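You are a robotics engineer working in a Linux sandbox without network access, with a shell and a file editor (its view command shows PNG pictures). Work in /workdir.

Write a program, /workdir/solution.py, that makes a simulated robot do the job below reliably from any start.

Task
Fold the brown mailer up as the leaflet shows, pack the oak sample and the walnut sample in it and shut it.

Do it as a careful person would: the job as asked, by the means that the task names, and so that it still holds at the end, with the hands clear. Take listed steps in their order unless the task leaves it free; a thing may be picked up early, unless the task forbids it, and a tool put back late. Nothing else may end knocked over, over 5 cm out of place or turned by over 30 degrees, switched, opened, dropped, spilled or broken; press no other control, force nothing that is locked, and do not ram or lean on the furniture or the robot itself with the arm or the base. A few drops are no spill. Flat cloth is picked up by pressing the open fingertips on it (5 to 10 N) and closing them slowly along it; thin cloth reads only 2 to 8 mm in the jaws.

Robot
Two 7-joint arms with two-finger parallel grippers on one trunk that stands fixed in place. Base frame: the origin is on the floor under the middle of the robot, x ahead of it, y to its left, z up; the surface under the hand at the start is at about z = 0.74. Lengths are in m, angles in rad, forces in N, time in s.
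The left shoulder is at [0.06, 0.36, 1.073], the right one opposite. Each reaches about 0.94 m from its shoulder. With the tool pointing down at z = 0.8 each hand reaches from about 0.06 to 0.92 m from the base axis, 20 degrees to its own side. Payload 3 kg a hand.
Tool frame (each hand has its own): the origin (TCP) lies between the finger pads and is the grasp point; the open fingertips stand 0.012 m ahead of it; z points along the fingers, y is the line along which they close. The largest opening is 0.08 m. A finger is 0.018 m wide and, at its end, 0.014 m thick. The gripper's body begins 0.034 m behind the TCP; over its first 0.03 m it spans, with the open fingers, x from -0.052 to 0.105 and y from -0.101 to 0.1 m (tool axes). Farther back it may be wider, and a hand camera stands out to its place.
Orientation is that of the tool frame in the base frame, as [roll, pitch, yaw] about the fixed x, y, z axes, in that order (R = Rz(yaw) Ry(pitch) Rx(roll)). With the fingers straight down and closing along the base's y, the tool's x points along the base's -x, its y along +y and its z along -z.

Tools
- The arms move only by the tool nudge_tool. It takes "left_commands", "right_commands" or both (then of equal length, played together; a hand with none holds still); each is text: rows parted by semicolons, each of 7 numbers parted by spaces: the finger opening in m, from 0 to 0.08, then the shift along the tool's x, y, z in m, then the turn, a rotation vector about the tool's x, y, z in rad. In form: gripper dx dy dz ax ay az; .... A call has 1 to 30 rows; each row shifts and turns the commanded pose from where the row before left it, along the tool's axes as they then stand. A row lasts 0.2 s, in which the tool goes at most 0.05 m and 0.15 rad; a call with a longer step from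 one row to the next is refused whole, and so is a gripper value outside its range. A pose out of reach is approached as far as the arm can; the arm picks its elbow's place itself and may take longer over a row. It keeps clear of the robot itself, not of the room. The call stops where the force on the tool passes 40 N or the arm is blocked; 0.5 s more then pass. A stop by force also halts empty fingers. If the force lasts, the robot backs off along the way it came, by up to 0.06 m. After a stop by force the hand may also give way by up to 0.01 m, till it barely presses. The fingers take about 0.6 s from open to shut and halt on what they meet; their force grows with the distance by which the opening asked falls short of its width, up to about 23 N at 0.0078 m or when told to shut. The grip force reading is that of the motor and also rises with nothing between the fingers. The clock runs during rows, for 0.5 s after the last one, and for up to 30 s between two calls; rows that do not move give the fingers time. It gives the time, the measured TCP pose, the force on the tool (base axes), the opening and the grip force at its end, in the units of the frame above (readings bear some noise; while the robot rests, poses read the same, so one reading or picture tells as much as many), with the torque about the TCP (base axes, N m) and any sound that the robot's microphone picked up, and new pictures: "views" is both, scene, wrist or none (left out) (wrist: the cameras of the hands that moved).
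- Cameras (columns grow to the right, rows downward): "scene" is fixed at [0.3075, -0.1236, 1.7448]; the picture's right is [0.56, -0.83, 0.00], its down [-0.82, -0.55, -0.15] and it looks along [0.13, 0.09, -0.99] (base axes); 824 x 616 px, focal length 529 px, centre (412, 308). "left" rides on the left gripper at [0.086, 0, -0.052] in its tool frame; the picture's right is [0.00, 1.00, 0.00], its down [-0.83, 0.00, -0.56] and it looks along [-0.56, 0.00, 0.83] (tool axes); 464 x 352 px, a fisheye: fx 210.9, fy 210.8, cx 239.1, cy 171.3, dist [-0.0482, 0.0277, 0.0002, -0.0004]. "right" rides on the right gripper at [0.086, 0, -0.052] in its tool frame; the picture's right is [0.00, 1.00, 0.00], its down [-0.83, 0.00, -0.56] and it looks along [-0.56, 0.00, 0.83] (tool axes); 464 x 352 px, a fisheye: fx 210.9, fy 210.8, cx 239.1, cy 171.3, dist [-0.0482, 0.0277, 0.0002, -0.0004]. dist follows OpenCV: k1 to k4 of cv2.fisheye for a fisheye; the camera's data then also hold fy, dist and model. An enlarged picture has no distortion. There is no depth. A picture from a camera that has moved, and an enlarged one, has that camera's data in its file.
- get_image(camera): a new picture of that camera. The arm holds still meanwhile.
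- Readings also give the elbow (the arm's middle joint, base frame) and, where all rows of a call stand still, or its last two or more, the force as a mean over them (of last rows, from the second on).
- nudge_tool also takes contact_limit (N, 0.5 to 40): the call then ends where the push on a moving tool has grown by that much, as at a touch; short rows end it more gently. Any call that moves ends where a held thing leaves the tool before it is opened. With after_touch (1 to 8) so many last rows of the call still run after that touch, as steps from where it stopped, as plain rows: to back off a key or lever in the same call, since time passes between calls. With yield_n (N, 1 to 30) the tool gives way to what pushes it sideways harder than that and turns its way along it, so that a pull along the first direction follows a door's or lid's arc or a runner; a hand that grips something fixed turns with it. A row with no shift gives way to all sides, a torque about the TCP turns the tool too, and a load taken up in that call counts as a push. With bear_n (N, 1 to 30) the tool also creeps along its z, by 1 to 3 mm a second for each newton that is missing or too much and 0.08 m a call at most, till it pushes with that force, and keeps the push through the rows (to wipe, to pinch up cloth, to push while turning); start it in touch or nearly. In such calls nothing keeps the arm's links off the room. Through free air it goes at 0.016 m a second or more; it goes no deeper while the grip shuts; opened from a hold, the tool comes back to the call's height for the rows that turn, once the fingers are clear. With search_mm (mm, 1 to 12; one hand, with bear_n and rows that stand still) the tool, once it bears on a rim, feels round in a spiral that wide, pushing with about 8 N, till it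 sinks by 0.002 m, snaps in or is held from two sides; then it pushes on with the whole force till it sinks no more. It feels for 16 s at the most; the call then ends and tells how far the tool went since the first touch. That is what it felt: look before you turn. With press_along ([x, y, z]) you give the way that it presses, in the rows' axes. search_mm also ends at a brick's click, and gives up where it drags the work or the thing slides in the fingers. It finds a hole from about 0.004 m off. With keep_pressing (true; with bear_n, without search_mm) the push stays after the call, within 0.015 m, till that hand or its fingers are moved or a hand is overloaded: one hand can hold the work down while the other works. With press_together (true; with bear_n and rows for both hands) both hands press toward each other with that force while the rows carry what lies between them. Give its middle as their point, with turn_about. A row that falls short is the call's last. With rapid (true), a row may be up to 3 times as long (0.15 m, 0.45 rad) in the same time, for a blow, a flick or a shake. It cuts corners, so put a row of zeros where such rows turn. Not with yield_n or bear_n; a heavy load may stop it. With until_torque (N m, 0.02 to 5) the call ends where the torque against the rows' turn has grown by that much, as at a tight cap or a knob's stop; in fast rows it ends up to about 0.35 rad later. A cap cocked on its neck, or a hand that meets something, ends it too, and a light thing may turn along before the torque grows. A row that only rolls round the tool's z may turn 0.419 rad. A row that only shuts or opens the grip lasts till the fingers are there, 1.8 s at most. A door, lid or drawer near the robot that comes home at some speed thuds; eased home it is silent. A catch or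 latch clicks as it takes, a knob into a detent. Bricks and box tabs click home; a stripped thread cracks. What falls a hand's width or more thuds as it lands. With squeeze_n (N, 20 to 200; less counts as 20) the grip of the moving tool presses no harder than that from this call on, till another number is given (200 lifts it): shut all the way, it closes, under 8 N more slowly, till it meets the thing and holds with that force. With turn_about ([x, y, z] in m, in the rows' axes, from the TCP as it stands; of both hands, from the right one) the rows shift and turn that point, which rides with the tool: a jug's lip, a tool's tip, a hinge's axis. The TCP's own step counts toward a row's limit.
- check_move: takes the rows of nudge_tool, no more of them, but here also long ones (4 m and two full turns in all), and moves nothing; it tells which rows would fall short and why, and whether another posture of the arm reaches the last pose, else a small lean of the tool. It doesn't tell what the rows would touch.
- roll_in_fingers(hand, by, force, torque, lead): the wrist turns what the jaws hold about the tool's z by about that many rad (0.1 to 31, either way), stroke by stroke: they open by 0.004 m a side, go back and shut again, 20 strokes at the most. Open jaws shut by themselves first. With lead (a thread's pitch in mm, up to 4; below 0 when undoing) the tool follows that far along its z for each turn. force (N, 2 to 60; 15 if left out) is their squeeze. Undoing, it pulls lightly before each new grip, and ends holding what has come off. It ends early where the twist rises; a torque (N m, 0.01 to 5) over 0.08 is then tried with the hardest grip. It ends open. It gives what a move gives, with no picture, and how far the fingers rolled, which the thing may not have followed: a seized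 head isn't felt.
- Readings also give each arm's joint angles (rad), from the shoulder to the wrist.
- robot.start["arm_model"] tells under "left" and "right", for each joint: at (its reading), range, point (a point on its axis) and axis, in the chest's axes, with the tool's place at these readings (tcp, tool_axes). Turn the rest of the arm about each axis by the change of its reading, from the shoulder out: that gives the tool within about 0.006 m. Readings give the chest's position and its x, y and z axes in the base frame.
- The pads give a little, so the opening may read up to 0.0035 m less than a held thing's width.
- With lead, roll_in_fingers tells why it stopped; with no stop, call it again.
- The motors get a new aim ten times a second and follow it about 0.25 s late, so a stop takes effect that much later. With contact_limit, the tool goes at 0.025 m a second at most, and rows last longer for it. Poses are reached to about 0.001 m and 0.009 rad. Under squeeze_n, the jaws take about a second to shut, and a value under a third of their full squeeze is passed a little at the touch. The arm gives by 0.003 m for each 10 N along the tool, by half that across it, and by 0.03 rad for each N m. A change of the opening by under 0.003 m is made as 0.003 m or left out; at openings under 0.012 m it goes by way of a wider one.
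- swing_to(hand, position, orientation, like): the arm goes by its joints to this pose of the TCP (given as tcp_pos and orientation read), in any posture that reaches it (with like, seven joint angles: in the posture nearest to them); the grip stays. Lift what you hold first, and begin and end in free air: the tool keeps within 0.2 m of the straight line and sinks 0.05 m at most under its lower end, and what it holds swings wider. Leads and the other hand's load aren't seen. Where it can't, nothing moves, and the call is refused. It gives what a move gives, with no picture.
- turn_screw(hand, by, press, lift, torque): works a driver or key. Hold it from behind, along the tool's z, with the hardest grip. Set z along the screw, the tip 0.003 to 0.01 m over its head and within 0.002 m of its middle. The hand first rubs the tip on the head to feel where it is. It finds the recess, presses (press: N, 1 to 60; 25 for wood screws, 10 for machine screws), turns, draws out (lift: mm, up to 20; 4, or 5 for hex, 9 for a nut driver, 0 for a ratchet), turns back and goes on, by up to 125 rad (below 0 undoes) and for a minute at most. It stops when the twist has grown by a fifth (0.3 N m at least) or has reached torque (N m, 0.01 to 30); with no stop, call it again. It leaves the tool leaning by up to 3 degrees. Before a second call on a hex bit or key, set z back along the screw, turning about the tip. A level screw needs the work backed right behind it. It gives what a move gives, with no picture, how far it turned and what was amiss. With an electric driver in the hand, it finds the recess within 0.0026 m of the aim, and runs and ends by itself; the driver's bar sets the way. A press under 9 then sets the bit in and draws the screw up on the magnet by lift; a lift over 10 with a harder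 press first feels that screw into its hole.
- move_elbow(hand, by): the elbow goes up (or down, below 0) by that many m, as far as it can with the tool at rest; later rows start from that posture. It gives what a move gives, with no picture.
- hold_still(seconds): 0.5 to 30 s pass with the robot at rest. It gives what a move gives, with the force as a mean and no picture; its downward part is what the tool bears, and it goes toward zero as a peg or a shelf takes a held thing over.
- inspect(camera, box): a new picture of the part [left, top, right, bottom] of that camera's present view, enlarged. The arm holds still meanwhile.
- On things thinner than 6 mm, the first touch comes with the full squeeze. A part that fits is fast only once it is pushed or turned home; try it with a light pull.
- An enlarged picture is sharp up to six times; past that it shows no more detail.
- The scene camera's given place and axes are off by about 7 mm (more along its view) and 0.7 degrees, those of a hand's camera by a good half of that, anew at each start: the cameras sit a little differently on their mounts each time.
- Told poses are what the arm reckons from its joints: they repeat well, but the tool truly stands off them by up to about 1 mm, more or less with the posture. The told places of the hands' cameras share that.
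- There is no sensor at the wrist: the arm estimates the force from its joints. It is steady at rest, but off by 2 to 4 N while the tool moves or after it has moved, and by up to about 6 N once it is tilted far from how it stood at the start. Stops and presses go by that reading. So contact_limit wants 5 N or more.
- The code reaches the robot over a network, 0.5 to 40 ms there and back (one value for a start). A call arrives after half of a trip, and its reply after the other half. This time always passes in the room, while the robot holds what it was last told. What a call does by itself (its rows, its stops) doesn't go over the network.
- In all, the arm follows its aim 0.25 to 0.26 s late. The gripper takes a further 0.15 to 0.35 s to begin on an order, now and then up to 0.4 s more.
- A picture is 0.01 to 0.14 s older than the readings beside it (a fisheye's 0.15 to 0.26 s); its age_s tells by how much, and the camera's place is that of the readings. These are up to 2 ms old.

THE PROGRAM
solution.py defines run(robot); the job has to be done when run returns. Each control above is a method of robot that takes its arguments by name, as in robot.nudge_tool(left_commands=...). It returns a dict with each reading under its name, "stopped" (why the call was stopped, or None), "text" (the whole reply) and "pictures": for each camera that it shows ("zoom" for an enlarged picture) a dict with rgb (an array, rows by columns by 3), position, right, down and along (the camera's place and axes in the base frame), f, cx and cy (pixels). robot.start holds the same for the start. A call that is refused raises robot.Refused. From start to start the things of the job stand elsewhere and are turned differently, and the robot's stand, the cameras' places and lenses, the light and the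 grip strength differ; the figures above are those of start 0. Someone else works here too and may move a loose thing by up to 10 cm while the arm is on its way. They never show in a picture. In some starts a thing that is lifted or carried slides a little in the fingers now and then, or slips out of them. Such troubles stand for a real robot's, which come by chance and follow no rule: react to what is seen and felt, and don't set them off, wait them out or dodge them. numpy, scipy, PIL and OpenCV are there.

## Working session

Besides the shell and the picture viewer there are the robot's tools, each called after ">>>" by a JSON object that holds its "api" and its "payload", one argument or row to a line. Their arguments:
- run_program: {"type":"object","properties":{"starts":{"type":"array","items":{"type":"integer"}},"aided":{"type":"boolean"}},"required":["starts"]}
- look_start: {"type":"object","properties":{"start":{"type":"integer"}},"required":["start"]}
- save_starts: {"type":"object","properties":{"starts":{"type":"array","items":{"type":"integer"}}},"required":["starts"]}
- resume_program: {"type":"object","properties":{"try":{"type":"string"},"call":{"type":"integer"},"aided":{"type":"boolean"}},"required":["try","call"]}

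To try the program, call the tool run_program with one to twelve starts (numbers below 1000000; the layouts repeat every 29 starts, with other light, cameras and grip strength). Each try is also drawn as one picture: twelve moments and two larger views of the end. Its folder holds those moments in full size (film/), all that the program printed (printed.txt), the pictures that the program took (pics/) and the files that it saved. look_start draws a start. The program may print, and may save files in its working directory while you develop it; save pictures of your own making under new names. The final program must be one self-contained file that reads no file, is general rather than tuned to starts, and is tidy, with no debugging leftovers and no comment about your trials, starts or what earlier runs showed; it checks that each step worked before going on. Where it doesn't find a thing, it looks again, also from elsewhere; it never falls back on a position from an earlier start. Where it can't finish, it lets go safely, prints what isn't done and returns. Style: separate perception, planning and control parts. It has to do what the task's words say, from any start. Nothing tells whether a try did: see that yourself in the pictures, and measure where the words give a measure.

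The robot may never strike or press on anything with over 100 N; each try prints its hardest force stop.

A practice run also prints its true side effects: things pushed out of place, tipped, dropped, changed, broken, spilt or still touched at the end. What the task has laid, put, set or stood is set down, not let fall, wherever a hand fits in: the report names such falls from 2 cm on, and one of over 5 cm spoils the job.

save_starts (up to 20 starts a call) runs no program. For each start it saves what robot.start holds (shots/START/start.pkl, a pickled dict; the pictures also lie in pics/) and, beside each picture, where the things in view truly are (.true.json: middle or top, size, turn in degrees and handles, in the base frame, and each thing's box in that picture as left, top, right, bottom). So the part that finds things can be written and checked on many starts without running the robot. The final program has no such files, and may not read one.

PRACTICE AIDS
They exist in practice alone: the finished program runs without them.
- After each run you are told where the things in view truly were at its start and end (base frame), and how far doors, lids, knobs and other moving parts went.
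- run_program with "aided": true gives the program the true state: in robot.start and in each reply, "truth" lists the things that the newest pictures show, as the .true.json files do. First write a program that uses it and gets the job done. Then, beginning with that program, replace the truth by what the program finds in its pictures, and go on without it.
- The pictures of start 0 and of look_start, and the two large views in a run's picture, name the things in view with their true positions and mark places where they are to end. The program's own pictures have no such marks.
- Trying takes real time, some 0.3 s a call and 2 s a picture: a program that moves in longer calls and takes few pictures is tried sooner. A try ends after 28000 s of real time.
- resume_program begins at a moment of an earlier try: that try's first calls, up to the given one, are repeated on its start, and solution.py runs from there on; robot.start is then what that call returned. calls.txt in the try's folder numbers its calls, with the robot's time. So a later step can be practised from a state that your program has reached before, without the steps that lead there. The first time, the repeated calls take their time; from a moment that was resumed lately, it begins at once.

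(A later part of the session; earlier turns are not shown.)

```bash
cd /workdir; cat dev/stages.py
```

```text
from plan import *
import time
from arm import ARM,gap,posture
T0=time.time()
class Job:
    def __init__(s,robot,B=None):
        s.robot=robot; s.g=Rig(robot); s.quiet=False; s.A={}; s.N={}; robot.job=s; s.B=B or true_box(robot.start); s.T0=things(robot.start)
    def look(s):
        s.B=true_box(s.g.r)
    def st(s,t,*keys,h=None):
        if s.quiet and t not in s.quiet: return
        g=s.g; s.A.update(ang(g.r)); m=things(g.r).get('brown mailer'); o='%-7s t%.0f '%(t,g.r['time'])
        for k in ([h] if h else HANDS):
            p,R=g.meas(k); o+='%s%s F%s '%(k[0],np.round(s.B.loc(p+R[:,2]*.012)).astype(int),np.round(s.B.R.T@g.force(k)).astype(int))
        a=ang(g.r); o+=' '.join('%s=%s'%(k,'%.0f'%a[k] if k in a else '?') for k in keys)
        if m: o+=' @%s %.0f/%s'%(np.round(s.B.loc(m['centre']))[:2].astype(int),m['yaw']-s.B.yaw,m['tilt'])
        print(' '.join(o.split()))
    def qs(s,t=''):
        q={h:np.array(s.g.r[h+'_joint angles']) for h in HANDS}
        print('  q',t,*[np.round(q[h],2).tolist() for h in HANDS],gap(*[ARM[h].caps(q[h]) for h in HANDS]))
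    def mv(s,step=.04,**kw):
        for h in HANDS:
            if h in kw: kw[h]=[None if w is None else s.B.pose(*w) for w in kw[h]]
        return s.g.go(step=step,**kw)
    def do(s,side,work=None,hold=None,**kw):
        """paths are written for a worker on the right (side=1)"""
        f=(lambda w:w) if side>0 else mirror
        for h,ws in zip(('right','left')[::side],(work,hold)):
            if ws is not None: kw[h]=[None if w is None else f(w) for w in ws]
        return s.mv(**kw)
    def rise(s,z=320,hands=HANDS):
        ws={}
        for h,sg in zip(HANDS,(-1,1)):
            if h not in hands: continue
            p,R,g=s.here(h)
            if p[2]<z-20 or sg*p[0]<150: ws[h]=[(V(p[0],p[1],max(z,p[2])),R,g),(V(sg*max(sg*p[0],190),p[1],max(z,p[2])),R,g)]
        if ws: s.mv(**ws)
    def swing(s,h,w,turn=.8,z=320,at=None):
        p,R,g=s.B.pose(*w); q=posture(h,p,R,turn); t0=s.g.r['time']
        d=Z*(z-w[0][2]) if at is None else s.B.R@(at-w[0])
        for k in np.linspace(0,1,20): q=ARM[h].ik(p+d*k*1e-3,R,q)[0]
        p=p+d*1e-3
        s.g.r=s.robot.swing_to(hand=h,position=p.tolist(),orientation=Rot.from_matrix(R).as_euler('xyz').tolist(),like=q.tolist())
        s.g.sync(h)
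        if s.g.r['stopped'] or np.abs(q-s.g.r[h+'_joint angles']).max()>.1: print('swing',h,np.round(q,2),s.g.r[h+'_joint angles'],'%.1fs'%(s.g.r['time']-t0),s.g.r['stopped'],np.round((s.g.p[h]-p)*1e3,1))
    def enter(s,side,work=None,hold=None,turn=.8):
        f=(lambda w:w) if side>0 else mirror; s.rise(); ws={}
        for h,w in zip(('right','left')[::side],(work,hold)):
            if w is not None: s.swing(h,f(w),turn); ws[h]=[up(f(w),30),f(w)]
        s.mv(**ws)
    def hold(s,t): s.g.r=s.robot.hold_still(seconds=t)
    def here(s,h):
        R=s.g.R[h]; return (s.B.loc(s.g.p[h]+R[:,2]*.012),s.B.R.T@R,s.g.g[h]*1e3)
    def drag(s,c,yaw,h='right',n=12):
        sg=1 if h=='right' else -1; B0=s.B; B1=Box(c,yaw); dy=(yaw-B0.yaw+180)%360-180; P=V(0,40,3); p0=B0.pt(P); p1=B1.pt(P); d=(p0+p1)/2-ARM[h].P[0]
        cam=np.degrees(np.arctan2(d[1],d[0]))+180+45*sg-dy/2-B0.yaw; H=(P,lean(0,0,cam),80)
        s.rise(); s.swing(h,H,.3); s.mv(**{h:[up(H,30),up(H,9)]}); s.press(h,H,n); p,R=s.g.p[h],s.g.R[h]; s.st('down',h=h)
        k=int(max(np.linalg.norm(p1-p0)/.006,abs(dy)/3,4)); ts=np.linspace(0,1,k+1)[1:]
        s.g.go(**{h:[(p+(p1-p0)*t,rot(Z,dy*t)@R) for t in ts]}); s.B=B1; s.st('end',h=h); s.mv(**{h:[up(H,10),up(H,120)]},views='scene'); s.st('drag'); s.look()
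    def front_wall(s,top=148):
        H=FW_HOLD; w0=fw_first(0,-7)
        s.enter(1,hold=up(H,9),work=up(w0,9),turn=.5); s.press('left',H,24)
        s.mv(left=[None,off(s.here('left'),0,-2,0)],right=[up(w0,2),up(w0,-.8)],step=.002,views='wrist'); s.st('hold')
        s.mv(right=[up(fw_first(0,4),-.8)],step=.003)
        s.mv(right=[fw_first(a,4+min(a,15)/10) for a in rng(0,33,3)],step=.003); s.st('33','fw')
        w1=fw_push(0,-7)
        s.mv(right=[fw_first(a,3+a/15) for a in rng(29,13,4)]+[fw_first(10,-7),up(w1,2)],step=.004); s.st('rel','fw')
        s.mv(right=[fw_push(a,5,np.interp(a,(10,50),(8,6))) for a in range(10,135,5)],step=.005)
        s.mv(right=[fw_push(a) for a in rng(133,top,2)],step=.003); s.st('top','fw'); s.hold(7); s.st('held','fw','rfe')
        s.mv(right=[fw_push(a,3,7) for a in (130,115,100,85,72)]+[fw_push(68,-8,7)],step=.012,views='wrist'); s.st('rel','fw','rfe')
        s.mv(left=[up(H,20),up(H,110)],right=[up(fw_push(68,-8,7),110)],views='scene'); s.look()
    def tuck(s):
        H=LID_HOLD; w0=tf_first(0,-7)
        s.enter(-1,hold=up(H,9),work=off(w0,0,-40,100),turn=.3)
        s.do(-1,work=[off(w0,0,-15,40),up(w0,9)]); s.press('right',mirror(H),24)
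        s.do(-1,hold=[None,off(mirror(s.here('right')),0,2,0)],work=[up(w0,2),up(w0,-.8)],step=.002,views='wrist'); s.st('hold')
        s.do(-1,work=[up(tf_first(0,4),-.8)],step=.003)
        s.do(-1,work=[tf_first(a,4+min(a,15)/10) for a in rng(0,45,3)],step=.003); s.st('45','tf','lid')
        s.do(-1,work=[tf_first(a,3+a/20) for a in rng(41,17,4)]+[tf_first(14,-7)],step=.004); s.st('rel','tf','lid')
        s.do(-1,hold=[up(H,10),up(H,90)],work=[off(tf_first(14,-7),0,0,20),off(tf_first(14,-7),0,-20,80)],views='wrist'); s.look()
    def back(s,side=-1,top=148):
        H=grip(side_hold(-1,175),70); w0=bw_hook(0,-8); K=('bw','lid','tf','row','fw'); hh=('left','right')[side<0]
        s.enter(side,hold=up(H,9),work=off(w0,0,-30,100),turn=.5); s.do(side,work=[up(w0,45),up(w0,9)]); s.press(hh,H if side>0 else mirror(H),27)
        s.do(side,work=[w0],step=.002); s.st('hold',*K)
        s.do(side,work=[bw_hook(0,2)]+[bw_hook(a,2) for a in (1,2,3,5)],step=.004,views='wrist'); s.st('5',*K)
        s.do(side,work=[bw_hook(a,np.interp(a,(5,12),(2,0)),np.interp(a,(5,20),(11,15)),np.interp(a,(7,20),(36,14))) for a in (7,9,11,13,15,18,21,24)],step=.01,views='wrist'); s.st('24',*K)
        s.do(side,work=[bw_pinch(24,14,15)]+[bw_pinch(24,0,15)]*3,views='wrist'); s.st('pinch',*K); print(s.g.r['left_gripper_width'])
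        s.do(side,work=[bw_pinch(a,0,15) for a in rng(27,60,4)],step=.015,views='scene'); s.st('60',*K)
        s.do(side,work=[bw_pinch(a,0,15) for a in rng(64,108,4)],step=.02,views='scene'); s.st('108',*K)
        s.do(side,work=[bw_pinch(a,0,15) for a in rng(100,58,7)],step=.03); w=bw_pinch(58,30,15)
        s.do(side,work=[w]*3+[up(w,45)],views='scene'); s.st('rel',*K)
        w0=bw_push(36,-20)
        s.do(side,work=[up(w0,80),w0],views='wrist'); s.st('behind',*K)
        s.do(side,work=[bw_push(a) for a in range(40,101,5)],step=.015,views='scene'); s.st('100',*K)
        s.do(side,work=[bw_push(a) for a in rng(104,132,4)],step=.012,views='scene'); s.st('132',*K)
        s.do(side,work=[bw_push(a) for a in rng(134,top,2)],step=.004,views='scene'); s.st('top',*K,'lbe')
        s.hold(8); s.st('held',*K,'lbe')
        s.do(side,work=[bw_push(a) for a in rng(top-5,84,8)]+[off(bw_push(84),0,10,50)],step=.025,views='scene'); s.st('rel',*K,'lbe')
        s.do(side,hold=[up(H,25)],views='scene'); s.st('end',*K); s.look()
    def front(s,side=1,top=160):
        H=grip(side_hold(-1,175),70); K=('fw','bw','lfe'); w0=fw_second(26,-10); hh=('left','right')[side<0]
        s.enter(side,hold=up(H,9),work=off(w0,0,-20,60),turn=.8); s.press(hh,H if side>0 else mirror(H),27)
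        s.do(side,work=[up(w0,15),w0],step=.02,views='wrist'); s.st('at',*K)
        s.do(side,work=[fw_second(a,np.interp(a,(26,55),(3,0))) for a in rng(26,70,4)],step=.006,views='wrist'); s.st('70',*K)
        s.do(side,work=[fw_second(a) for a in rng(76,top,6)],step=.008,views='wrist'); s.st('top',*K)
        s.hold(8); s.st('held',*K)
        s.do(side,work=[fw_second(a) for a in rng(top-10,75,10)]+[off(fw_second(75),0,-10,40)],step=.015,views='wrist'); s.st('rel',*K)
        s.do(side,hold=[up(H,25)],views='scene'); s.st('end',*K); s.look()
    def press(s,h,H,n=24):
        """the hand stands 9 mm over H"""
        f0=s.g.force(h)[2]; d=n/3.3
        s.mv(**{h:[up(H,-d)]},step=.002); f=s.g.force(h)[2]-f0
        if 2<f<n-4: s.mv(**{h:[up(H,-d-(n-f)/3.3)]},step=.002)
        print('press',round(f),round(s.g.force(h)[2]-f0))
    def carry(s,c,yaw,turn=.8):
        h='right'; G=wall_grip(45,g=36); s.enter(1,work=off(G,0,-45,50),turn=turn); s.mv(right=[off(G,0,-4,42),G],step=.015); s.mv(right=[grip(G,0)]*4); s.st('grip','fw',h=h)
        w=grip(G,0); B0=s.B; ws=[]
        for t in (.02,.07,.15,.3,.5,.7,.85,.93,.98,1): ws.append(Box(B0.o[:2]*(1-t)+V(*c)*t,B0.yaw*(1-t)+yaw*t).pose(*w))
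        s.g.go(step=.015,**{h:ws}); s.B=Box(c,yaw); s.mv(right=[G]*3); s.g.sync(h); s.mv(right=[off(G,0,-5,42),off(G,0,-50,70)],views='scene'); s.st('carry','fw','bw'); s.look()
    def need(s,ok,t):
        if not ok: print('FAILED',t,s.A); raise SystemExit
    def park(s,h):
        sg=1 if h=='left' else -1; s.rise(hands=(h,)); p=V(.38,.5*sg,1.12); R=lean(0,0,180); q=posture(h,p,R,0.)
        s.g.r=s.robot.swing_to(hand=h,position=p.tolist(),orientation=Rot.from_matrix(R).as_euler('xyz').tolist(),like=q.tolist()); s.g.sync(h)
    def ears(s,side,turn=.8):
        H=grip(side_hold(-1,172),70); c='lr'[side>0]; K=(c+'fe',c+'be','fw','bw','lid'); w0=off(back_ear(0),0,11,0)
        s.enter(side,hold=up(H,9),work=off(w0,60,0,10),turn=turn)
        s.press(('left','right')[side<0],H if side>0 else mirror(H),27)
        s.do(side,work=[off(w0,25,0,0),w0]+[back_ear(a) for a in rng(0,90,7.5)],step=.015,turn=.14)
        s.do(side,work=[back_ear(a) for a in rng(100,146,8)],step=.01,views='wrist'); s.st('b146',*K)
        s.hold(6); w0=off(front_ear(0),0,-14,0); b=back_ear(90)
        s.do(side,work=[back_ear(a) for a in rng(130,90,20)]+[off(b,18,0,0),off(b,18,-15,50),up(w0,55),w0,front_ear(0)],step=.025)
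        s.do(side,work=[front_ear(a) for a in rng(7.5,148,7.5)],step=.01,views='wrist'); s.st('f148',*K)
        s.hold(6)
        s.do(side,work=[front_ear(a) for a in rng(135,75,15)]+[off(front_ear(75),15,0,0),off(front_ear(70),20,0,50)],step=.02,views='wrist'); s.st('rel',*K)
        s.do(side,hold=[up(H,20),up(H,110)],work=[off(front_ear(70),100,0,100)],views='scene'); s.st('end',*K); s.look(); s.need(min(s.A[c+'fe'],s.A[c+'be'])>72,'ears')
    def sidewall(s,side,first,turn=.8):
        c='lr'[side>0]; K=(c+'ow',c+'wt',c+'iw',c+'fe',c+'be','fw','bw'); h=('left','right')[side>0]
        H=mirror(wall_grip(45,a=89,z=37,tilt=22,g=30)); w0=side_first(0,-8); ax=-H[1][:,2]
        s.enter(side,hold=off(H,*(ax*50-Y*45)),work=up(lid_nudge(115),45) if first else up(w0,9),turn=turn)
        s.do(side,hold=[off(H,*(ax*38-Y*6)),H],step=.015); H=grip(H,0); s.do(side,hold=[H]*4)
        if first:
            s.do(side,hold=[up(H,-2),up(H,-5)],work=[lid_nudge(115),lid_nudge(80)],step=.02); s.do(side,work=[lid_nudge(42)],step=.008,views='wrist'); s.st('nudge',*K,'lid')
            s.do(side,work=[lid_nudge(60),off(lid_nudge(70),0,0,45),off(lid_nudge(70),170,0,45),off(w0,0,0,150),up(w0,30),up(w0,9)],views='wrist'); s.st('nudged',*K,'lid'); H=up(H,-5); H=up(H,0)
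        s.do(side,hold=None if first else [up(H,-2),up(H,-5)],work=[up(w0,2),up(w0,-.8)],step=.002)
        s.do(side,work=[up(side_first(0,6),-.8)],step=.003); s.st('pre',*K)
        s.do(side,work=[side_first(b,np.interp(b,(0,15,50),(6,6,2))) for b in rng(0,56,3)],step=.004,views='wrist'); s.st('56',*K)
        s.do(side,work=[side_first(b,1) for b in rng(50,26,6)]+[side_first(22,-10),side_lift(0,14)],step=.006,views='wrist'); s.st('rel',*K); s.need(s.A[c+'wt']+s.A[c+'iw']>14,'lip')
        s.do(side,work=[side_lift(a) for a in rng(0,40,3)],step=.007,views='wrist'); s.st('40',*K)
        s.do(side,work=[side_lift(a) for a in rng(44,90,4)],step=.012,views='wrist'); s.st('90',*K); s.need(s.A[c+'ow']>70,'lift')
        s.do(side,work=[side_push(91,b,0,np.interp(b,(40,90),(18,6)),0) for b in rng(50,90,10)],step=.01,views='wrist'); s.st('flat',*K)
        s.do(side,work=[straddle(z,48,60) for z in (58,50)],step=.006,views='wrist'); s.st('z50',*K)
        s.do(side,work=[straddle(z,96-g,g) for z,g in ((46,50),(40,50),(35,44),(30,44),(26,38),(22,38))],step=.006,views='wrist'); s.st('z22',*K)
        s.do(side,work=[straddle(22,95-g,g) for g in (30,30,22,22,14,14)])
        s.do(side,work=[straddle(23,90,0)]*5,views='wrist'); s.st('shut',*K); print(s.g.r[h+'_gripper_width'])
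        s.seat(side)
    def seat(s,side):
        c='lr'[side>0]; K=(c+'ow',c+'wt',c+'iw','fw','bw'); h=('left','right')[side>0]; hh=('left','right')[side<0]; z=23; n=0; f0=s.g.force(h)[2]
        for i in range(10):
            f=s.g.force(h)[2]-f0
            if f<26 and z>4: z-=min(3,(30-f)/3); s.do(side,work=[straddle(z,90,0)],step=.002,views='wrist')
            else: s.hold(3)
            n+=s.g.r['text'].count('click'); s.st('z%.0f/%d'%(z,n),*K,h=h)
            if n>=2: break
        s.need(n>=2,'click')
        s.do(side,work=[straddle(21,90,0)],step=.004); s.do(side,work=[straddle(21,75,30)]*4); s.g.sync(h)
        s.do(side,work=[straddle(120,75,30)],views='wrist'); s.st('open',*K)
        s.let_go(hh); s.st('end',*K); s.look()
    def sample(s,name,u,h='right'):
        s.rise(hands=(h,)); s.g.r=s.robot.nudge_tool(right_commands='%f 0 0 0 0 0 0'%s.g.g[h],views='wrist'); t=things(s.g.r).get(name) or s.T0[name]
        c=s.B.loc(V(*t['centre'][:2],s.B.o[2])); a=t['yaw']-s.B.yaw; a=(a+90+90)%180-90-90; e=V(cd(a),sd(a),0)
        G=(c+24*e+Z*9,lean(4,a,a),72); s.swing(h,G,.5)
        for i in range(3):
            for z in (60,14):
                s.mv(**{h:[up(G,z)]},views='wrist',step=.03); t=things(s.g.r).get(name,t); c=s.B.loc(V(*t['centre'][:2],s.B.o[2])); G=(c+24*e+Z*9,G[1],72); print(z,c.round())
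            s.mv(**{h:[up(G,14),G]},step=.015); s.mv(**{h:[grip(G,0)]*4}); print('width',s.g.r[h+'_gripper_width'])
            if s.g.r[h+'_gripper_width']>.045: break
        G=grip(G,0); w=carry_pose(u,-75,100,0)
        s.mv(**{h:[up(G,15),up(G,90),(V(max(G[0][0],230),-90,100),w[1],0),w,carry_pose(u,-25,84,0)]},step=.035); s.st('over',h=h)
        s.mv(**{h:[carry_pose(u,-25,24,0),carry_pose(u,-17,22.5,0)]},step=.008,views='wrist'); s.st('in','fw','bw','lid',h=h)
        s.mv(**{h:[carry_pose(u,-17,22.5,56)]*4}); s.g.sync(h); s.mv(**{h:[carry_pose(u,-22,70,56),carry_pose(u,-70,130,56)]},step=.025,views='wrist'); s.st('out','fw','bw','lid',h=h)
        print(np.round(s.B.loc(things(s.g.r)[name]['centre'])),things(s.g.r)[name]['yaw']); s.look()
    def hold_front(s,side,u,work,tilt=20,turn=.8):
        H=mirror(wall_grip(u,a=89,z=37,tilt=tilt,g=30)); ax=-H[1][:,2]
        s.enter(side,hold=off(H,*(ax*50-Y*45)),work=work,turn=turn); s.do(side,hold=[off(H,*(ax*38-Y*6)),H],step=.015); H=grip(H,0); s.do(side,hold=[H]*4); s.do(side,hold=[up(H,-2),up(H,-5)],step=.002)
    def let_go(s,hh):
        s.g.sync(hh); p,R,g=s.here(hh); s.mv(**{hh:[(p,R,70)]*4}); s.g.sync(hh); ax=-R[:,2]
        s.mv(**{hh:[(p-Y*26,R,70),(p-Y*26+ax*36,R,70),(p-Y*70+ax*45,R,70)]},step=.02,views='scene')
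    def flap(s,side,kind,top):
        c='lr'[side>0]; K=('lid','llw','rlw','fw'); w0=flap_push(kind,0,22); out=-w0[1][:,2]
        s.do(side,work=[off(w0,*out*40),w0,flap_push(kind,0)],step=.02,views='wrist'); s.st('at',*K)
        for a,b in ((4,40),(46,88),(94,top)):
            s.do(side,work=[flap_push(kind,t) for t in rng(a,b,5)],step=.006,views='wrist'); s.st('%d'%b,*K)
        s.hold(7); s.st('held',*K); e=top*.5
        s.do(side,work=[flap_push(kind,t) for t in rng(top-6,e,8)]+[off(flap_push(kind,e),*out*45)],step=.012,views='both'); s.st('rel',*K)
    def flaps(s,wing=140):
        w=flap_push('wing',0,22); w=off(w,*-w[1][:,2]*50); K=('tf','lid','llw','rlw')
        s.hold_front(1,5,w,10); s.flap(1,'wing',wing); s.let_go('left'); s.st('end',*K); s.look()
        s.hold_front(-1,5,w,10); s.flap(-1,'wing',wing); s.let_go('right'); s.st('end',*K); s.look()
    def shut(s,h='right',L0=6,a0=60):
        K=('lid','tf','llw','rlw','fw'); w=fork(L0,a0,0); s.mv(right=[up(w,35),up(w,10)]); s.st('at',*K,h=h)
        path=lambda P:[fork(*p) for A,B in zip(P,P[1:]) for p in np.linspace(A,B,4)[1:]]
        for P in (((L0,a0,0),(L0+3,70,0),(15,80,0),(21,88,0)),((21,88,0),(28,98,0),(35,111,0)),((35,111,0),(45,111,10),(55,111,20)),((55,111,20),(61,111,26),(67,111,32))):
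            s.mv(right=path(P),step=.005,views='both'); s.st('%d'%P[-1][0],*K,h=h)
        s.mv(right=[lid_press(68,32,g) for g in (42,48,54,60,66,66)],views='both'); s.st('open',*K,h=h)
        s.mv(right=[lid_press(L,32,66) for L in rng(70,90,2)],step=.004,views='both'); s.st('90',*K,h=h); print(s.g.r['text'][-60:])
        s.mv(right=[lid_press(92,32,66)],step=.002); s.hold(8); s.st('held',*K,h=h); print(s.g.r['text'][-60:])
        s.mv(right=[up(lid_press(90,32,66),10),up(lid_press(90,32,66),120)],step=.02,views='both'); s.st('end',*K,h=h); s.hold(10); s.st('later',*K,h=h)
    def pretuck(s,h='right',top=100):
        K=('lid','tf','llw','rlw','fw'); L0=s.A.get('lid',9); a0=s.A.get('tf',0); w=edge_press(L0,a0); s.enter(1,work=up(w,6)); s.mv(right=[up(w,-1.5)],step=.002,views='wrist'); s.st('at',*K,h=h)
        Lof=lambda a:np.interp(a,(0,8,20,70),(L0,L0+3,L0+5,L0+7))
        for a,b in ((4,20),(24,48),(52,72),(76,top)):
            s.mv(right=[up(edge_press(Lof(t),t),-1.5) for t in rng(a,b,4)],step=.006,views='wrist'); s.st('%d'%b,*K,h=h)
        s.hold(6); s.st('held',*K,h=h)
        s.mv(right=[edge_press(Lof(t),t) for t in rng(top-6,50,8)]+[up(edge_press(Lof(50),50),25)],step=.012,views='both'); s.st('rel',*K,h=h); s.look()
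    def pretuck(s,h='right',top=84,turn=.5):
        K=('lid','tf','llw','rlw','fw'); L=9; w=tuck_pinch(L,0,44); s.enter(1,work=up(w,25),turn=turn); s.mv(right=[w]+[grip(w,0)]*4,step=.015,views='wrist'); s.st('at',*K,h=h); print(s.g.r['right_gripper_width'])
        Lof=lambda t:np.interp(t,(9,40,84),(9,13,11))
        s.mv(right=[tuck_pinch(Lof(t),t-Lof(t),0) for t in rng(12,top,5)],views='wrist'); s.st('top',*K,h=h); s.hold(6); s.st('held',*K,h=h)
        s.mv(right=[tuck_pinch(11,t-11,0) for t in rng(top-6,57,6)]); w=tuck_pinch(11,46,30); s.mv(right=[w]*3,views='wrist'); s.st('open',*K,h=h); s.g.sync(h)
        s.mv(right=[tuck_pinch(11,46,30,-22)]); s.mv(right=[(V(0,0,260),frame(-Z,X),50)],views='both'); s.st('rel',*K,h=h); s.look()
    def shut(s,h='right',L0=6,a0=60):
        K=('lid','tf','llw','rlw','rwt','lwt'); w=fork(L0,a0,0,50); s.mv(right=[up(w,35),up(w,10)]); s.st('at',*K,h=h)
        path=lambda P:[fork(*p) for A,B in zip(P,P[1:]) for p in np.linspace(A,B,4)[1:]]
        for P in (((L0,a0,0,50),(L0+3,65,0,50),(16,78,0,50),(20,88,0,48)),((20,88,0,48),(24,95,0,45),(28,100,0,42)),((28,100,0,42),(35,111,0,37)),((35,111,0),(45,111,10),(55,111,20)),((55,111,20),(61,111,26),(67,111,32))):
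            s.mv(right=path(P),step=.005,views='wrist'); s.st('%d'%P[-1][0],*K,h=h)
        s.mv(right=[lid_press(68,32,g) for g in (42,48,54,60,66,66)],views='wrist'); s.st('open',*K,h=h)
        s.mv(right=[lid_press(L,32,66) for L in rng(70,92,2)],step=.004,views='wrist'); s.st('92',*K,h=h); s.hold(3); s.st('held',*K,h=h)
        s.mv(right=[up(lid_press(90,32,66),10),up(lid_press(90,32,66),120)],step=.02,views='both'); s.st('end',*K,h=h)
    def home(s,side):
        h=('left','right')[side>0]; H=press_at(91,-42,lean(24,-90,-90),0,65); c='lr'[side>0]
        s.enter(side,work=off(H,0,-20,40),turn=.9); s.do(side,work=[up(H,9)]); s.press(h,H if side>0 else mirror(H),18); s.do(side,work=[None],views='wrist'); s.st('home',c+'wt',c+'iw',c+'ow',c+'lw',h=h); s.do(side,work=[up(H,10),off(H,0,-60,80)],views='wrist'); s.st('home',c+'wt',c+'iw',c+'ow',c+'lw',h=h)
    def shut(s,h='right',L0=9,du=0,dv=0):
        K=('lid','tf','llw','rlw','rwt','lwt'); w=off(fork(L0,0,0,50),0,14,0); s.enter(1,work=w,turn=.5); s.st('at',*K,h=h)
        path=lambda P:[off(fork(*p),du,dv,0) for A,B in zip(P,P[1:]) for p in np.linspace(A,B,5)[1:]]
        for P in (((L0-3,0,0,50),(18,1,0,50),(27,4,0,50)),((27,4,0,50),(28,20,0,50),(28,40,0,50)),((28,40,0,50),(28,60,0,50),(28,80,0,50)),((28,80,0,50),(29,95,0,45),(35,111,0,37)),((35,111,0),(45,112,10),(55,112,20)),((55,112,20),(61,112,26),(67,112,32))):
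            s.mv(right=path(P),step=.007,views='wrist'); s.st('%d/%d'%P[-1][:2],*K,h=h)
        s.mv(right=[lid_press(68,32,g) for g in (42,48,54,60,66,66)],views='wrist'); s.st('open',*K,h=h)
        s.mv(right=[lid_press(L,32,66) for L in rng(70,92,2)],step=.004,views='wrist'); s.st('92',*K,h=h); s.hold(2); s.st('held',*K,h=h)
        s.mv(right=[up(lid_press(90,32,66),10),up(lid_press(90,32,66),120)],step=.02,views='both'); s.st('end',*K,h=h)
    def crease(s,h='right',L0=9,dv=0):
        K=('lid','tf','llw','rlw','rwt','lwt'); w=off(fork(L0,0,0,50),0,14,0); s.enter(1,work=w,turn=.5)
        path=lambda P:[off(fork(*p),0,dv,0) for A,B in zip(P,P[1:]) for p in np.linspace(A,B,5)[1:]]
        for P in (((L0-3,0,0,50),(18,1,0,50),(26,4,0,50),(27,20,0,50),(27,40,0,50)),((27,40,0,50),(27,60,0,50),(27,80,0,50),(27,100,0,46))):
            s.mv(right=path(P),step=.007,views='wrist'); s.st('%d/%d'%P[-1][:2],*K,h=h)
        s.mv(right=[off(ridge(28,46,46),0,dv,0)],step=.005,views='wrist'); s.st('deep',*K,h=h)
        for a,b in ((28,36),(38,46),(48,60)):
            s.mv(right=[off(ridge(L,46,48),0,dv,0) for L in rng(a,b,2)],step=.006,views='wrist'); s.st('%d'%b,*K,h=h)
        s.hold(5)
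        s.mv(right=[ridge(L,46,45) for L in rng(57,42,3)]+[ridge(42,80,44)]*3,views='wrist'); s.st('open',*K,h=h); s.g.sync(h)
        s.mv(right=[ridge(40,80,20),ridge(38,80,-15),(V(0,0,230),frame(-Z,X),44)],step=.015,views='both'); s.st('rel',*K,h=h); s.look()
    def shut(s,L0,a0,h='right',a=115,g=35):
        K=('lid','tf','llw','rlw'); w=fork(L0,a0,0,44); s.mv(right=[up(w,35),up(w,8)]); s.st('at',*K,h=h)
        path=lambda P:[fork(*p) for A,B in zip(P,P[1:]) for p in np.linspace(A,B,5)[1:]]; L1=L0+7
        for P in (((L0,a0,0,44),(L0+3,100,3,42),(L1,a,L1-35,g)),((L1,a,L1-35,g),(58,a,23,g),(67,a,32,g))):
            s.mv(right=path(P),step=.005,views='wrist'); s.st('%d/%d'%P[-1][:2],*K,h=h)
        s.mv(right=[lid_press(68,32,g) for g in (42,48,54,60,66,66)],views='wrist'); s.st('open',*K,h=h)
        s.mv(right=[lid_press(L,32,66) for L in rng(70,92,2)],step=.004,views='wrist'); s.st('92',*K,h=h); s.hold(2)
        s.mv(right=[up(lid_press(90,32,66),10),up(lid_press(90,32,66),120)],step=.02,views='both'); s.st('end',*K,h=h)
    def shut(s,h='right',L0=9,dv=0,dz=0):
        K=('lid','tf','llw','rlw','rwt','lwt'); w=off(fork(L0,0,0,50),0,14,0); s.enter(1,work=w,turn=.5); o=lambda w:off(w,0,dv,dz)
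        path=lambda P:[o(fork(*p)) for A,B in zip(P,P[1:]) for p in np.linspace(A,B,5)[1:]]
        for P in (((L0-3,0,0,50),(18,1,0,50),(26,4,0,50),(27,20,0,50),(27,40,0,50),(27,60,0,50),(27,80,0,50),(27,100,0,46)),((27,100,0,46),(27,115,0,36),(27,130,3,28))):
            s.mv(right=path(P),step=.007,views='wrist'); s.st('%d/%d'%P[-1][:2],*K,h=h)
        s.mv(right=[o(ridge(28,26,33))]*2,step=.003,views='wrist'); s.st('deep',*K,h=h)
        for a,b,d in ((29,34,35),(35,40,35),(41,46,35),(48,58,33),(60,71,32)):
            s.mv(right=[o(ridge(L,26,d)) for L in rng(a,b,2)],step=.006,views='wrist'); s.st('%d'%b,*K,h=h)
        s.mv(right=[o(lid_press(72,lam,g,34)) for lam,g in ((48,29),(44,33),(40,38),(36,44),(32,50),(30,56),(30,62),(30,66),(30,66))],views='wrist'); s.st('open',*K,h=h)
        s.mv(right=[o(lid_press(L,30,66,34)) for L in rng(74,93,2)],step=.004,views='wrist'); s.st('93',*K,h=h); s.hold(2)
        s.mv(right=[up(lid_press(90,30,66,34),10),up(lid_press(90,30,66,34),120)],step=.02,views='both'); s.st('end',*K,h=h)
    def shut(s,h='right',L0=9,top=100,a=113,g=36):
        K=('lid','tf','llw','rlw','bw'); w=edge_press(L0,0); S=back_stop(-2)
        s.rise(); s.swing('left',S,.8,at=V(-210,0,320)); s.mv(left=[(V(-210,95,130),S[1],S[2]),off(S,0,25,15),off(S,0,8,0)]); s.mv(left=[S],step=.004); s.B=Box(s.B.pt(0,-2,0),s.B.yaw); S=back_stop(0); w=edge_press(L0,0); s.swing('right',w,.8); s.mv(right=[up(w,30),up(w,8)])
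        s.mv(right=[up(w,5),up(w,-1.5)],step=.002,views='wrist'); s.st('at',*K)
        Lof=lambda a:np.interp(a,(0,8,20,70),(L0,L0+3,L0+5,L0+7))
        for p,q in ((4,24),(28,60),(64,top)):
            s.mv(right=[up(edge_press(Lof(t),t),-1.5) for t in rng(p,q,4)],step=.006,views='wrist'); s.st('%d'%q,*K)
        s.hold(3)
        s.mv(right=[edge_press(Lof(t),t) for t in rng(top-6,50,8)]+[up(edge_press(Lof(50),50),15)],step=.012,views='both'); s.st('rel',*K)
        L0,a0=s.A.get('lid',13),s.A.get('tf',52); w=fork(L0,a0,0,48); s.mv(right=[up(w,25),up(w,8)])
        path=lambda P:[fork(*p) for A,B in zip(P,P[1:]) for p in np.linspace(A,B,4)[1:]]
        for P in (((L0,a0,0,48),(L0+3,70,0,48),(20,88,0,46)),((20,88,0,46),(27,100,0,42),(35,a,0,g)),((35,a,0,g),(45,a,11,g),(55,a,21,g)),((55,a,21,g),(61,a,27,g),(68,a,32,g))):
            s.mv(right=path(P),step=.006,views='wrist'); s.st('%d/%d'%P[-1][:2],*K)
        s.mv(right=[lid_press(69,32,g) for g in (42,48,54,60,66,66)],views='wrist'); s.st('open',*K)
        s.mv(right=[lid_press(L,32,66) for L in rng(71,93,2)],step=.004,views='wrist'); s.st('93',*K); s.hold(5)
        s.mv(right=[up(lid_press(90,32,66),10),up(lid_press(90,32,66),150)],left=[off(S,0,10,0),off(S,-190,25,80)],step=.02,views='both'); s.st('end',*K); s.hold(5); s.g.r=s.robot.nudge_tool(right_commands='0.066 0 0 0 0 0 0',views='wrist'); s.st('later',*K)
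    def shut(s,h='right',L0=9,top=115,a=114):
        K=('lid','tf','llw','rlw','bw'); S=back_stop(0)
        s.rise(); s.swing('left',S,.8,at=V(-210,40,320)); s.mv(left=[(V(-170,110,130),S[1],S[2]),off(S,-15,25,10),off(S,0,8,0)]); s.mv(left=[S],step=.004); w=edge_press(L0,0); s.swing('right',w,.6); s.mv(right=[up(w,30),up(w,8)])
        s.mv(right=[up(w,5),up(w,-1.5)],step=.002,views='wrist'); s.st('at',*K)
        Lof=lambda a:np.interp(a,(0,8,20,70),(L0,L0+3,L0+5,L0+7))
        for p,q in ((4,24),(28,60),(64,top)):
            s.mv(right=[up(edge_press(Lof(t),t),-1.5) for t in rng(p,q,4)],step=.006,views='wrist'); s.st('%d'%q,*K,h=h)
        s.hold(4)
        s.mv(right=[edge_press(Lof(t),t) for t in rng(top-6,58,8)]+[up(edge_press(Lof(58),58),15)],step=.012,views='both'); s.st('rel',*K)
        L0,a0=s.A.get('lid',13),s.A.get('tf',62); w=tuck_push(L0,a0,27); s.mv(right=[up(w,20),up(w,5)])
        path=lambda P:[tuck_push(*p,27,k=1) for A,B in zip(P,P[1:]) for p in np.linspace(A,B,7)[1:]]
        for P in (((L0,a0),(25,85)),((25,85),(45,108)),((45,108),(60,a)),((60,a),(72,a-2))):
            s.mv(right=path(P),step=.006,views='wrist'); s.st('%d/%d'%P[-1][:2],*K,h=h)
        w=tuck_push(72,a-2,27); s.mv(right=[off(w,0,-8,0),off(w,0,-18,1),off(w,0,-25,40),up(lid_press(68),15)],step=.008,views='both'); s.st('free',*K,h=h)
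        s.mv(right=[lid_press(L) for L in rng(70,93,2)],step=.004,views='wrist'); s.st('93',*K,h=h); s.hold(4)
        s.mv(right=[up(lid_press(90),10),up(lid_press(90),150)],left=[off(S,0,10,0),off(S,-150,40,80)],step=.02,views='both'); s.st('end',*K); s.hold(5); s.g.r=s.robot.nudge_tool(right_commands='0 0 0 0 0 0 0',views='wrist'); s.st('later',*K,h=h)
```

```bash
cd /workdir; cat runs/078_start0/printed.txt; ls runs/078_start0/pics runs/078_start0/film; cat dev/mont.py; cat dev/arm.py dev/fake.py
```

```text
at t516 l[-31 70 41] F[2 2 0] r[-30 34 225] F[ 0 -2 4] lid=9 tf=0 llw=90 rlw=89 bw=89 @[0 0] -0/0
24 t518 r[-30 -2 216] F[ 4 -4 10] lid=19 tf=10 llw=90 rlw=89 bw=89 @[0 0] -0/0
60 t520 r[-30 -25 184] F[ 1 -3 4] lid=17 tf=59 llw=90 rlw=89 bw=89 @[-1 0] -0/1
115 t523 r[-30 -18 139] F[ 2 -4 5] lid=16 tf=114 llw=90 rlw=89 bw=89 @[0 0] -0/0
rel t530 l[-31 70 41] F[2 2 0] r[-30 -23 200] F[ 1 -2 0] lid=13 tf=66 llw=90 rlw=89 bw=90 @[0 0] -0/0
25/85 t534 r[-29 -24 154] F[ 1 -2 3] lid=23 tf=88 llw=90 rlw=89 bw=90 @[0 0] -0/0
45/108 t536 r[-29 -42 116] F[ 1 -2 2] lid=31 tf=110 llw=90 rlw=89 bw=91 @[0 2] -0/0
60/114 t538 r[-29 -50 89] F[ 1 -3 2] lid=19 tf=85 llw=90 rlw=89 bw=91 @[0 1] -0/0
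72/112 t540 r[-29 -54 68] F[ 3 -4 2] lid=26 tf=101 llw=90 rlw=89 bw=91 @[0 1] -0/0
free t544 r[-14 -37 114] F[ 0 -1 1] lid=4 tf=65 llw=90 rlw=89 bw=90 @[ 3 -3] 3/7
93 t548 r[-14 -44 60] F[ 1 -4 2] lid=9 tf=78 llw=90 rlw=89 bw=90 @[1 1] 1/0
end t555 l[-180 110 122] F[ 2 2 -1] r[-15 -44 215] F[ 1 -2 0] lid=11 tf=53 llw=89 rlw=89 bw=90 @[-2 3] -0/0
later t561 r[-15 -44 215] F[ 1 -3 0] lid=11 tf=53 llw=89 rlw=89 bw=90 @[-2 3] -0/0
runs/078_start0/film:
00_498s.png
01_500s.png
02_500s.png
03_528s.png
04_528s.png
05_530s.png
06_530s.png
07_544s.png
08_544s.png
09_555s.png
10_555s.png
11_561s.png

runs/078_start0/pics:
241_scene.json
241_scene.png
248_right.json
248_right.png
249_right.json
249_right.png
250_right.json
250_right.png
251_right.json
251_right.png
254_right.json
254_right.png
254_scene.json
254_scene.png
256_right.json
256_right.png
257_right.json
257_right.png
258_right.json
258_right.png
259_right.json
259_right.png
260_right.json
260_right.png
260_scene.json
260_scene.png
261_right.json
261_right.png
263_left.json
263_left.png
263_right.json
263_right.png
263_scene.json
263_scene.png
265_right.json
265_right.png
import sys,glob
from PIL import Image, ImageDraw
# usage: mont.py run pattern [cols] [width] [first] [last]
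run=sorted(glob.glob('/workdir/runs/%s*'%sys.argv[1]))[-1] if sys.argv[1]!='last' else sorted(glob.glob('/workdir/runs/*'),key=lambda s:int(s.split('/')[-1].split('_')[0]))[-1]
fs=sorted(f for p in sys.argv[2].split(',') for f in glob.glob(run+'/'+p))
cols=int(sys.argv[3]) if len(sys.argv)>3 else 3; w=int(sys.argv[4]) if len(sys.argv)>4 else 520
if len(sys.argv)>5: fs=fs[int(sys.argv[5]):int(sys.argv[6]) if len(sys.argv)>6 else None]
h=w*3//4; W=Image.new('RGB',(w*cols,h*((len(fs)+cols-1)//cols)))
for i,f in enumerate(fs):
    im=Image.open(f).convert('RGB').resize((w,h),Image.LANCZOS); ImageDraw.Draw(im).text((3,3),f.split('/')[-1],fill=(255,255,0)); W.paste(im,(w*(i%cols),h*(i//cols)))
W.save('/tmp/m.png'); print(run,len(fs))
"""arm kinematics and a capsule model (base frame, m)"""
from lib import *
import pickle
_S=pickle.load(open('/workdir/shots/0/start.pkl','rb'))
def expm(w,a):
    K=np.array([[0,-w[2],w[1]],[w[2],0,-w[0]],[-w[1],w[0],0]]); return np.eye(3)+np.sin(a)*K+(1-np.cos(a))*K@K
class Arm:
    def __init__(s,h,start=_S):
        m=start['arm_model'][h]; c=np.array(start['chest position'])
        s.q0=np.array(m['at']); s.lim=np.array(m['range']); s.P=np.array(m['point'])+c; s.W=np.array([unit(a) for a in m['axis']]); s.t=np.array(m['tcp'])+c
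        u,_,vt=np.linalg.svd(np.array(m['tool_axes']).T); s.T=u@vt
    def fk(s,q):
        R=np.eye(3); t=np.zeros(3); P=[]; W=[]
        for p,w,a in zip(s.P,s.W,q-s.q0):
            P.append(R@p+t); W.append(R@w); Q=expm(w,a); t=R@(p-Q@p)+t; R=R@Q
        return R@s.t+t,R@s.T,np.array(P),np.array(W)
    def ik(s,p,R,q,pull=None,n=60):
        q=np.array(q,float)
        for i in range(n):
            t,T,P,W=s.fk(q); e=np.r_[p-t,.3*Rot.from_matrix(R@T.T).as_rotvec()]; J=np.r_[np.cross(W,t-P).T,.3*W.T]
            Ji=J.T@np.linalg.inv(J@J.T+1e-5*np.eye(6)); d=Ji@e
            if pull is not None and i<n-8: d+=(np.eye(7)-Ji@J)@pull(q)
            elif np.abs(e).max()<1e-5: break
            q=np.clip(q+d*min(1,.3/max(np.abs(d).max(),1e-9)),s.lim[:,0],s.lim[:,1])
        return q,np.linalg.norm(e)
    def caps(s,q):
        t,T,P,W=s.fk(q); w=P[4]; a6=W[5]; f=W[4]*np.sign(W[4]@(P[3]-w)); z=T[:,2]; o=t-z*.207
        return {'upper':(P[0],P[2],.065),'elbow':(P[3]-W[3]*.06,P[3]+W[3]*.06,.062),'fore':(P[3],w+f*.2,.06),'plate':(w+f*.2+a6*.075,w+a6*.1,.035),
                'hub':(w-a6*.0,w+a6*.08,.052),'l6':(w,o,.05),'l7':(o-z*.04,t-z*.13,.046),'body':(t-z*.065-T[:,1]*.07,t-z*.065+T[:,1]*.07,.035)}
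def segd(a,b,c,d):
    t=np.linspace(0,1,14)[:,None]; A=a+(b-a)*t; B=c+(d-c)*t
    return np.linalg.norm(A[:,None]-B[None],axis=2).min()
def gap(C,D): return min((round(1e3*(segd(*a[:2],*b[:2])-a[2]-b[2])),i,j) for i,a in C.items() for j,b in D.items())
ARM={h:Arm(h) for h in HANDS}
def posture(h,p,R,turn=0.):
    """the posture nearest to an upright elbow; turn swings the elbow outward"""
    A=ARM[h]; sg=-1 if h=='left' else 1; d=p-R[:,2]*.2-A.P[0]; az=sg*np.arctan2(d[1],d[0]); cam=sg*np.arctan2(R[1,0],R[0,0]); mid=A.lim[6].mean()
    q7=(az-cam-mid)%(2*np.pi)-np.pi+mid
    like=V(az-turn,.3,turn,2.2,0,.7,q7)
    return A.ik(p,R,like,lambda q:V(.3,.1,.3,.1,.5,.1,0)*(like-q))[0]
"""a kinematic stand-in for the robot: reach, joint ends, arm to arm and arm to lid"""
from arm import *
import arm,geo
class Fake:
    class Refused(Exception): pass
    def __init__(s,q=None):
        s.q={h:ARM[h].q0.copy() for h in HANDS} if q is None else {h:np.array(a,float) for h,a in zip(HANDS,q)}
        s.t=0; s.g={h:.08 for h in HANDS}; s.cmd={h:ARM[h].fk(s.q[h])[:2] for h in HANDS}; s.B=None; s.lid=None; s.reset(); s.start=s.reply(); s.calls=0; s.hits={}; s.job=None; s.geo=False
    def reset(s): s.worst={'lim':(9,),'gap':(999,),'lid':(999,),'err':(0,),'trunk':(999,)}
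    def reply(s):
        r={'time':s.t,'stopped':None,'text':'','truth':[]}
        for h in HANDS:
            p,R=ARM[h].fk(s.q[h])[:2]; r.update({h+'_tcp_pos':p,h+'_orientation':Rot.from_matrix(R).as_euler('xyz'),h+'_force':[0,0,0],h+'_ft_torque':[0,0,0],h+'_finger_force':0,h+'_gripper_width':s.g[h],h+'_joint angles':s.q[h].copy()})
        return r
    def check(s):
        if s.geo:
            B=s.job.B; P=geo.panels(s.job.N); Hs=[]
            for h in HANDS:
                p,R=ARM[h].fk(s.q[h])[:2]; H=geo.hand(B.loc(p+R[:,2]*.012),B.R.T@R,s.g[h]*1e3); Hs.append(H)
                for d,i,j in geo.near(H,P,s.geo)+geo.table(H,s.geo):
                    k=(s.calls,h[0],i.rstrip('+-'),j); s.hits[k]=min(d,s.hits.get(k,99))
            for d,i,j in geo.near(*Hs,20): k=(s.calls,'hh',i,j); s.hits[k]=min(d,s.hits.get(k,99))
        C={h:ARM[h].caps(s.q[h]) for h in HANDS}; W=s.worst
        W['gap']=min(W['gap'],gap({k:C['left'][k] for k in ('fore','plate','hub','l6','l7')},{k:C['right'][k] for k in ('fore','plate','hub','l6','l7')})+(s.calls,))
        for h in HANDS:
            m=np.minimum(s.q[h]-ARM[h].lim[:,0],ARM[h].lim[:,1]-s.q[h]); W['lim']=min(W['lim'],(round(float(m.min()),2),h[0]+str(m.argmin()+1),s.calls))
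            if s.lid is not None:
                for k in ('fore','plate','hub','l6'):
                    a,b,r=C[h][k]; P=(a+np.linspace(0,1,12)[:,None]*(b-a)-s.B.o)@s.B.R*1e3
                    for lo,hi in s.lid:
                        W['lid']=min(W['lid'],(round(np.linalg.norm(np.maximum(np.maximum(lo-P,P-hi),0),axis=1).min()-r*1e3),h[0]+k,s.calls))
    def nudge_tool(s,left_commands=None,right_commands=None,**kw):
        s.calls+=1; rows={h:[np.array(r.split(),float) for r in c.split(';')] for h,c in zip(HANDS,(left_commands,right_commands)) if c}
        n=len(next(iter(rows.values())))
        for i in range(n):
            for h in rows:
                r=rows[h][i]; p,R=s.cmd[h]; s.g[h]=r[0]; k=int(max(1,np.linalg.norm(r[1:4])/.015,np.linalg.norm(r[4:])/.04))
                for t in np.linspace(0,1,k+1)[1:]:
                    c=(p+R@r[1:4]*t,R@Rot.from_rotvec(r[4:]*t).as_matrix()); s.q[h],e=ARM[h].ik(*c,s.q[h],n=6)
                s.cmd[h]=c; s.worst['err']=max(s.worst['err'],(round(e*1e3),h[0],s.calls))
            if i%2==0 or i==n-1: s.check()
        s.t+=.2*n+.5; return s.reply()
    def hold_still(s,seconds): s.calls+=1; s.t+=seconds; return s.reply()
    def swing_to(s,hand,position,orientation,like):
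        s.calls+=1; R=Rot.from_euler('xyz',orientation).as_matrix(); like=np.array(like)
        s.q[hand],e=ARM[hand].ik(np.array(position),R,like,lambda q:.5*(like-q)); s.cmd[hand]=(np.array(position),R); s.t+=3; s.worst['err']=max(s.worst['err'],(round(e*1e3),hand[0],s.calls)); return s.reply()
LID_UP=[(V(-133,56,0),V(133,70,165)),(V(-77,50,0),V(77,70,228))]
def dry(fn,c,yaw,q=None,lid=None,quiet=True,N=None,lim=0):
    import stages,io,contextlib
    f=Fake(q); f.B=Box(c,yaw); f.lid=lid; j=stages.Job(f,f.B); j.look=lambda:None; j.N=dict(N or {}); f.geo=lim
    with contextlib.redirect_stdout(io.StringIO()) if quiet else contextlib.nullcontext(): fn(j)
    return f
def hits(f,skip=('tip',)):
    o={}
    for (c,h,i,j),d in sorted(f.hits.items()):
        if i not in skip: o.setdefault((c,h),[]).append('%s/%s:%g'%(i,j,d))
    for k,v in o.items(): print(*k,*v)
```

```bash
cd /workdir; python dev/mont.py 078_start0 'pics/*right.png' 4 400; cat runs/071_start0/printed.txt
```

```text
/workdir/runs/078_start0 13
at t431 l[ -5 -56 36] F[-4 -2 12] r[126 68 122] F[ 3 -2 -2] lid=9 llw=0 rlw=0 fw=90 @[0 1] -0/0
40 t433 l[ -5 -56 36] F[-3 -3 13] r[119 48 120] F[ 6 0 -1] lid=13 llw=0 rlw=26 fw=90 @[0 1] -0/1
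88 t436 l[ -5 -56 36] F[-2 -1 10] r[ 89 36 119] F[ 4 -2 -2] lid=12 llw=0 rlw=86 fw=90 @[0 2] -0/1
140 t439 l[ -5 -56 36] F[-2 0 10] r[ 55 40 119] F[ 2 -4 -2] lid=6 llw=0 rlw=138 fw=89 @[0 2] -0/0
held t446 l[ -5 -56 36] F[-3 -1 13] r[ 55 40 119] F[ 3 -4 -2] lid=6 llw=0 rlw=138 fw=89 @[0 2] -0/0
rel t450 l[ -5 -56 36] F[-4 -1 11] r[142 40 134] F[ 2 -2 -2] lid=9 llw=0 rlw=82 fw=89 @[0 2] -0/0
end t454 l[ -13 -128 76] F[ 1 2 -1] r[143 40 134] F[ 3 -1 -2] tf=0 lid=9 llw=0 rlw=82 @[0 2] -0/0
at t474 l[-125 66 122] F[ 2 2 -1] r[ 5 -56 37] F[ 4 -4 11] lid=9 llw=0 rlw=82 fw=90 @[0 0] -0/0
40 t476 l[-119 47 120] F[-3 4 -1] r[ 5 -56 37] F[ 3 -4 12] lid=13 llw=27 rlw=82 fw=90 @[-1 0] -0/0
88 t479 l[-88 35 119] F[-1 4 -1] r[ 5 -56 37] F[ 3 -3 11] lid=11 llw=89 rlw=82 fw=90 @[0 1] -0/1
140 t482 l[-54 39 119] F[-1 1 1] r[ 4 -56 37] F[ 3 -2 11] lid=7 llw=140 rlw=82 fw=90 @[0 1] -0/0
held t490 l[-54 39 119] F[-1 1 1] r[ 4 -56 37] F[ 3 -2 11] lid=7 llw=140 rlw=82 fw=90 @[0 1] -0/0
rel t493 l[-142 38 134] F[3 3 0] r[ 4 -56 37] F[ 3 -1 11] lid=9 llw=83 rlw=82 fw=89 @[0 1] -0/0
end t498 l[-142 39 134] F[2 3 0] r[ 13 -127 76] F[ 1 -2 1] tf=0 lid=9 llw=83 rlw=82 @[0 1] -0/0
at t512 r[ 0 37 225] F[ 2 -3 3] lid=9 tf=0 llw=83 rlw=82 fw=89 @[0 0] -0/0
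20 t514 r[ 0 6 216] F[ 4 -4 8] lid=19 tf=4 llw=83 rlw=82 fw=89 @[0 0] -0/0
48 t516 r[ 0 -15 195] F[ 2 -4 7] lid=27 tf=22 llw=83 rlw=82 fw=89 @[-1 15] 1/0
72 t518 r[ 0 -23 172] F[ 1 -4 5] lid=27 tf=51 llw=83 rlw=82 fw=89 @[-1 19] 1/0
100 t520 r[ 0 -20 154] F[ 2 -3 5] lid=27 tf=74 llw=83 rlw=82 fw=89 @[-1 23] 1/0
held t526 r[ 0 -20 153] F[ 2 -3 5] lid=27 tf=74 llw=83 rlw=82 fw=89 @[-1 23] 1/0
rel t529 r[ 1 -16 217] F[ 0 -2 2] lid=13 tf=42 llw=83 rlw=82 fw=89 @[-1 21] 1/0
at t530 r[ 0 31 207] F[ 1 -2 1] lid=13 tf=42 llw=83 rlw=82 fw=89 @[0 0] -0/0
21 t533 r[ 0 9 159] F[ 1 -4 6] lid=26 tf=71 llw=83 rlw=82 fw=89 @[0 8] -0/0
35 t536 r[ 0 -1 137] F[ 1 3 15] lid=31 tf=97 llw=83 rlw=83 fw=90 @[0 8] -0/0
55 t539 r[ 0 -24 104] F[ 0 -1 4] lid=51 tf=113 llw=88 rlw=88 fw=90 @[0 0] 1/0
67 t541 r[ 1 -30 86] F[ 2 -1 3] lid=64 tf=111 llw=88 rlw=88 fw=90 @[1 2] -0/0
open t542 r[ 0 -43 77] F[3 0 1] lid=66 tf=104 llw=88 rlw=88 fw=89 @[0 1] -0/0
90 t545 r[ 0 -50 47] F[ 2 -1 1] lid=88 tf=92 llw=89 rlw=89 fw=89 @[0 1] -0/0
st axes: [[1.0, 0.0, 0.0], [0.0, 1.0, 0.0], [0.0, 0.0, 1.0]]
held t555 r[ 0 -50 44] F[ 2 -1 2] lid=90 tf=89 llw=89 rlw=89 fw=89 @[0 1] -0/0
st axes: [[1.0, 0.0, 0.0], [0.0, 1.0, 0.0], [0.0, 0.0, 1.0]]
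end t557 r[ 1 -50 165] F[ 2 -1 0] lid=90 tf=89 llw=89 rlw=89 fw=89 @[0 1] -0/0
later t567 r[ 1 -50 166] F[ 2 -1 0] lid=90 tf=89 llw=89 rlw=89 fw=89 @[0 1] -0/0
```

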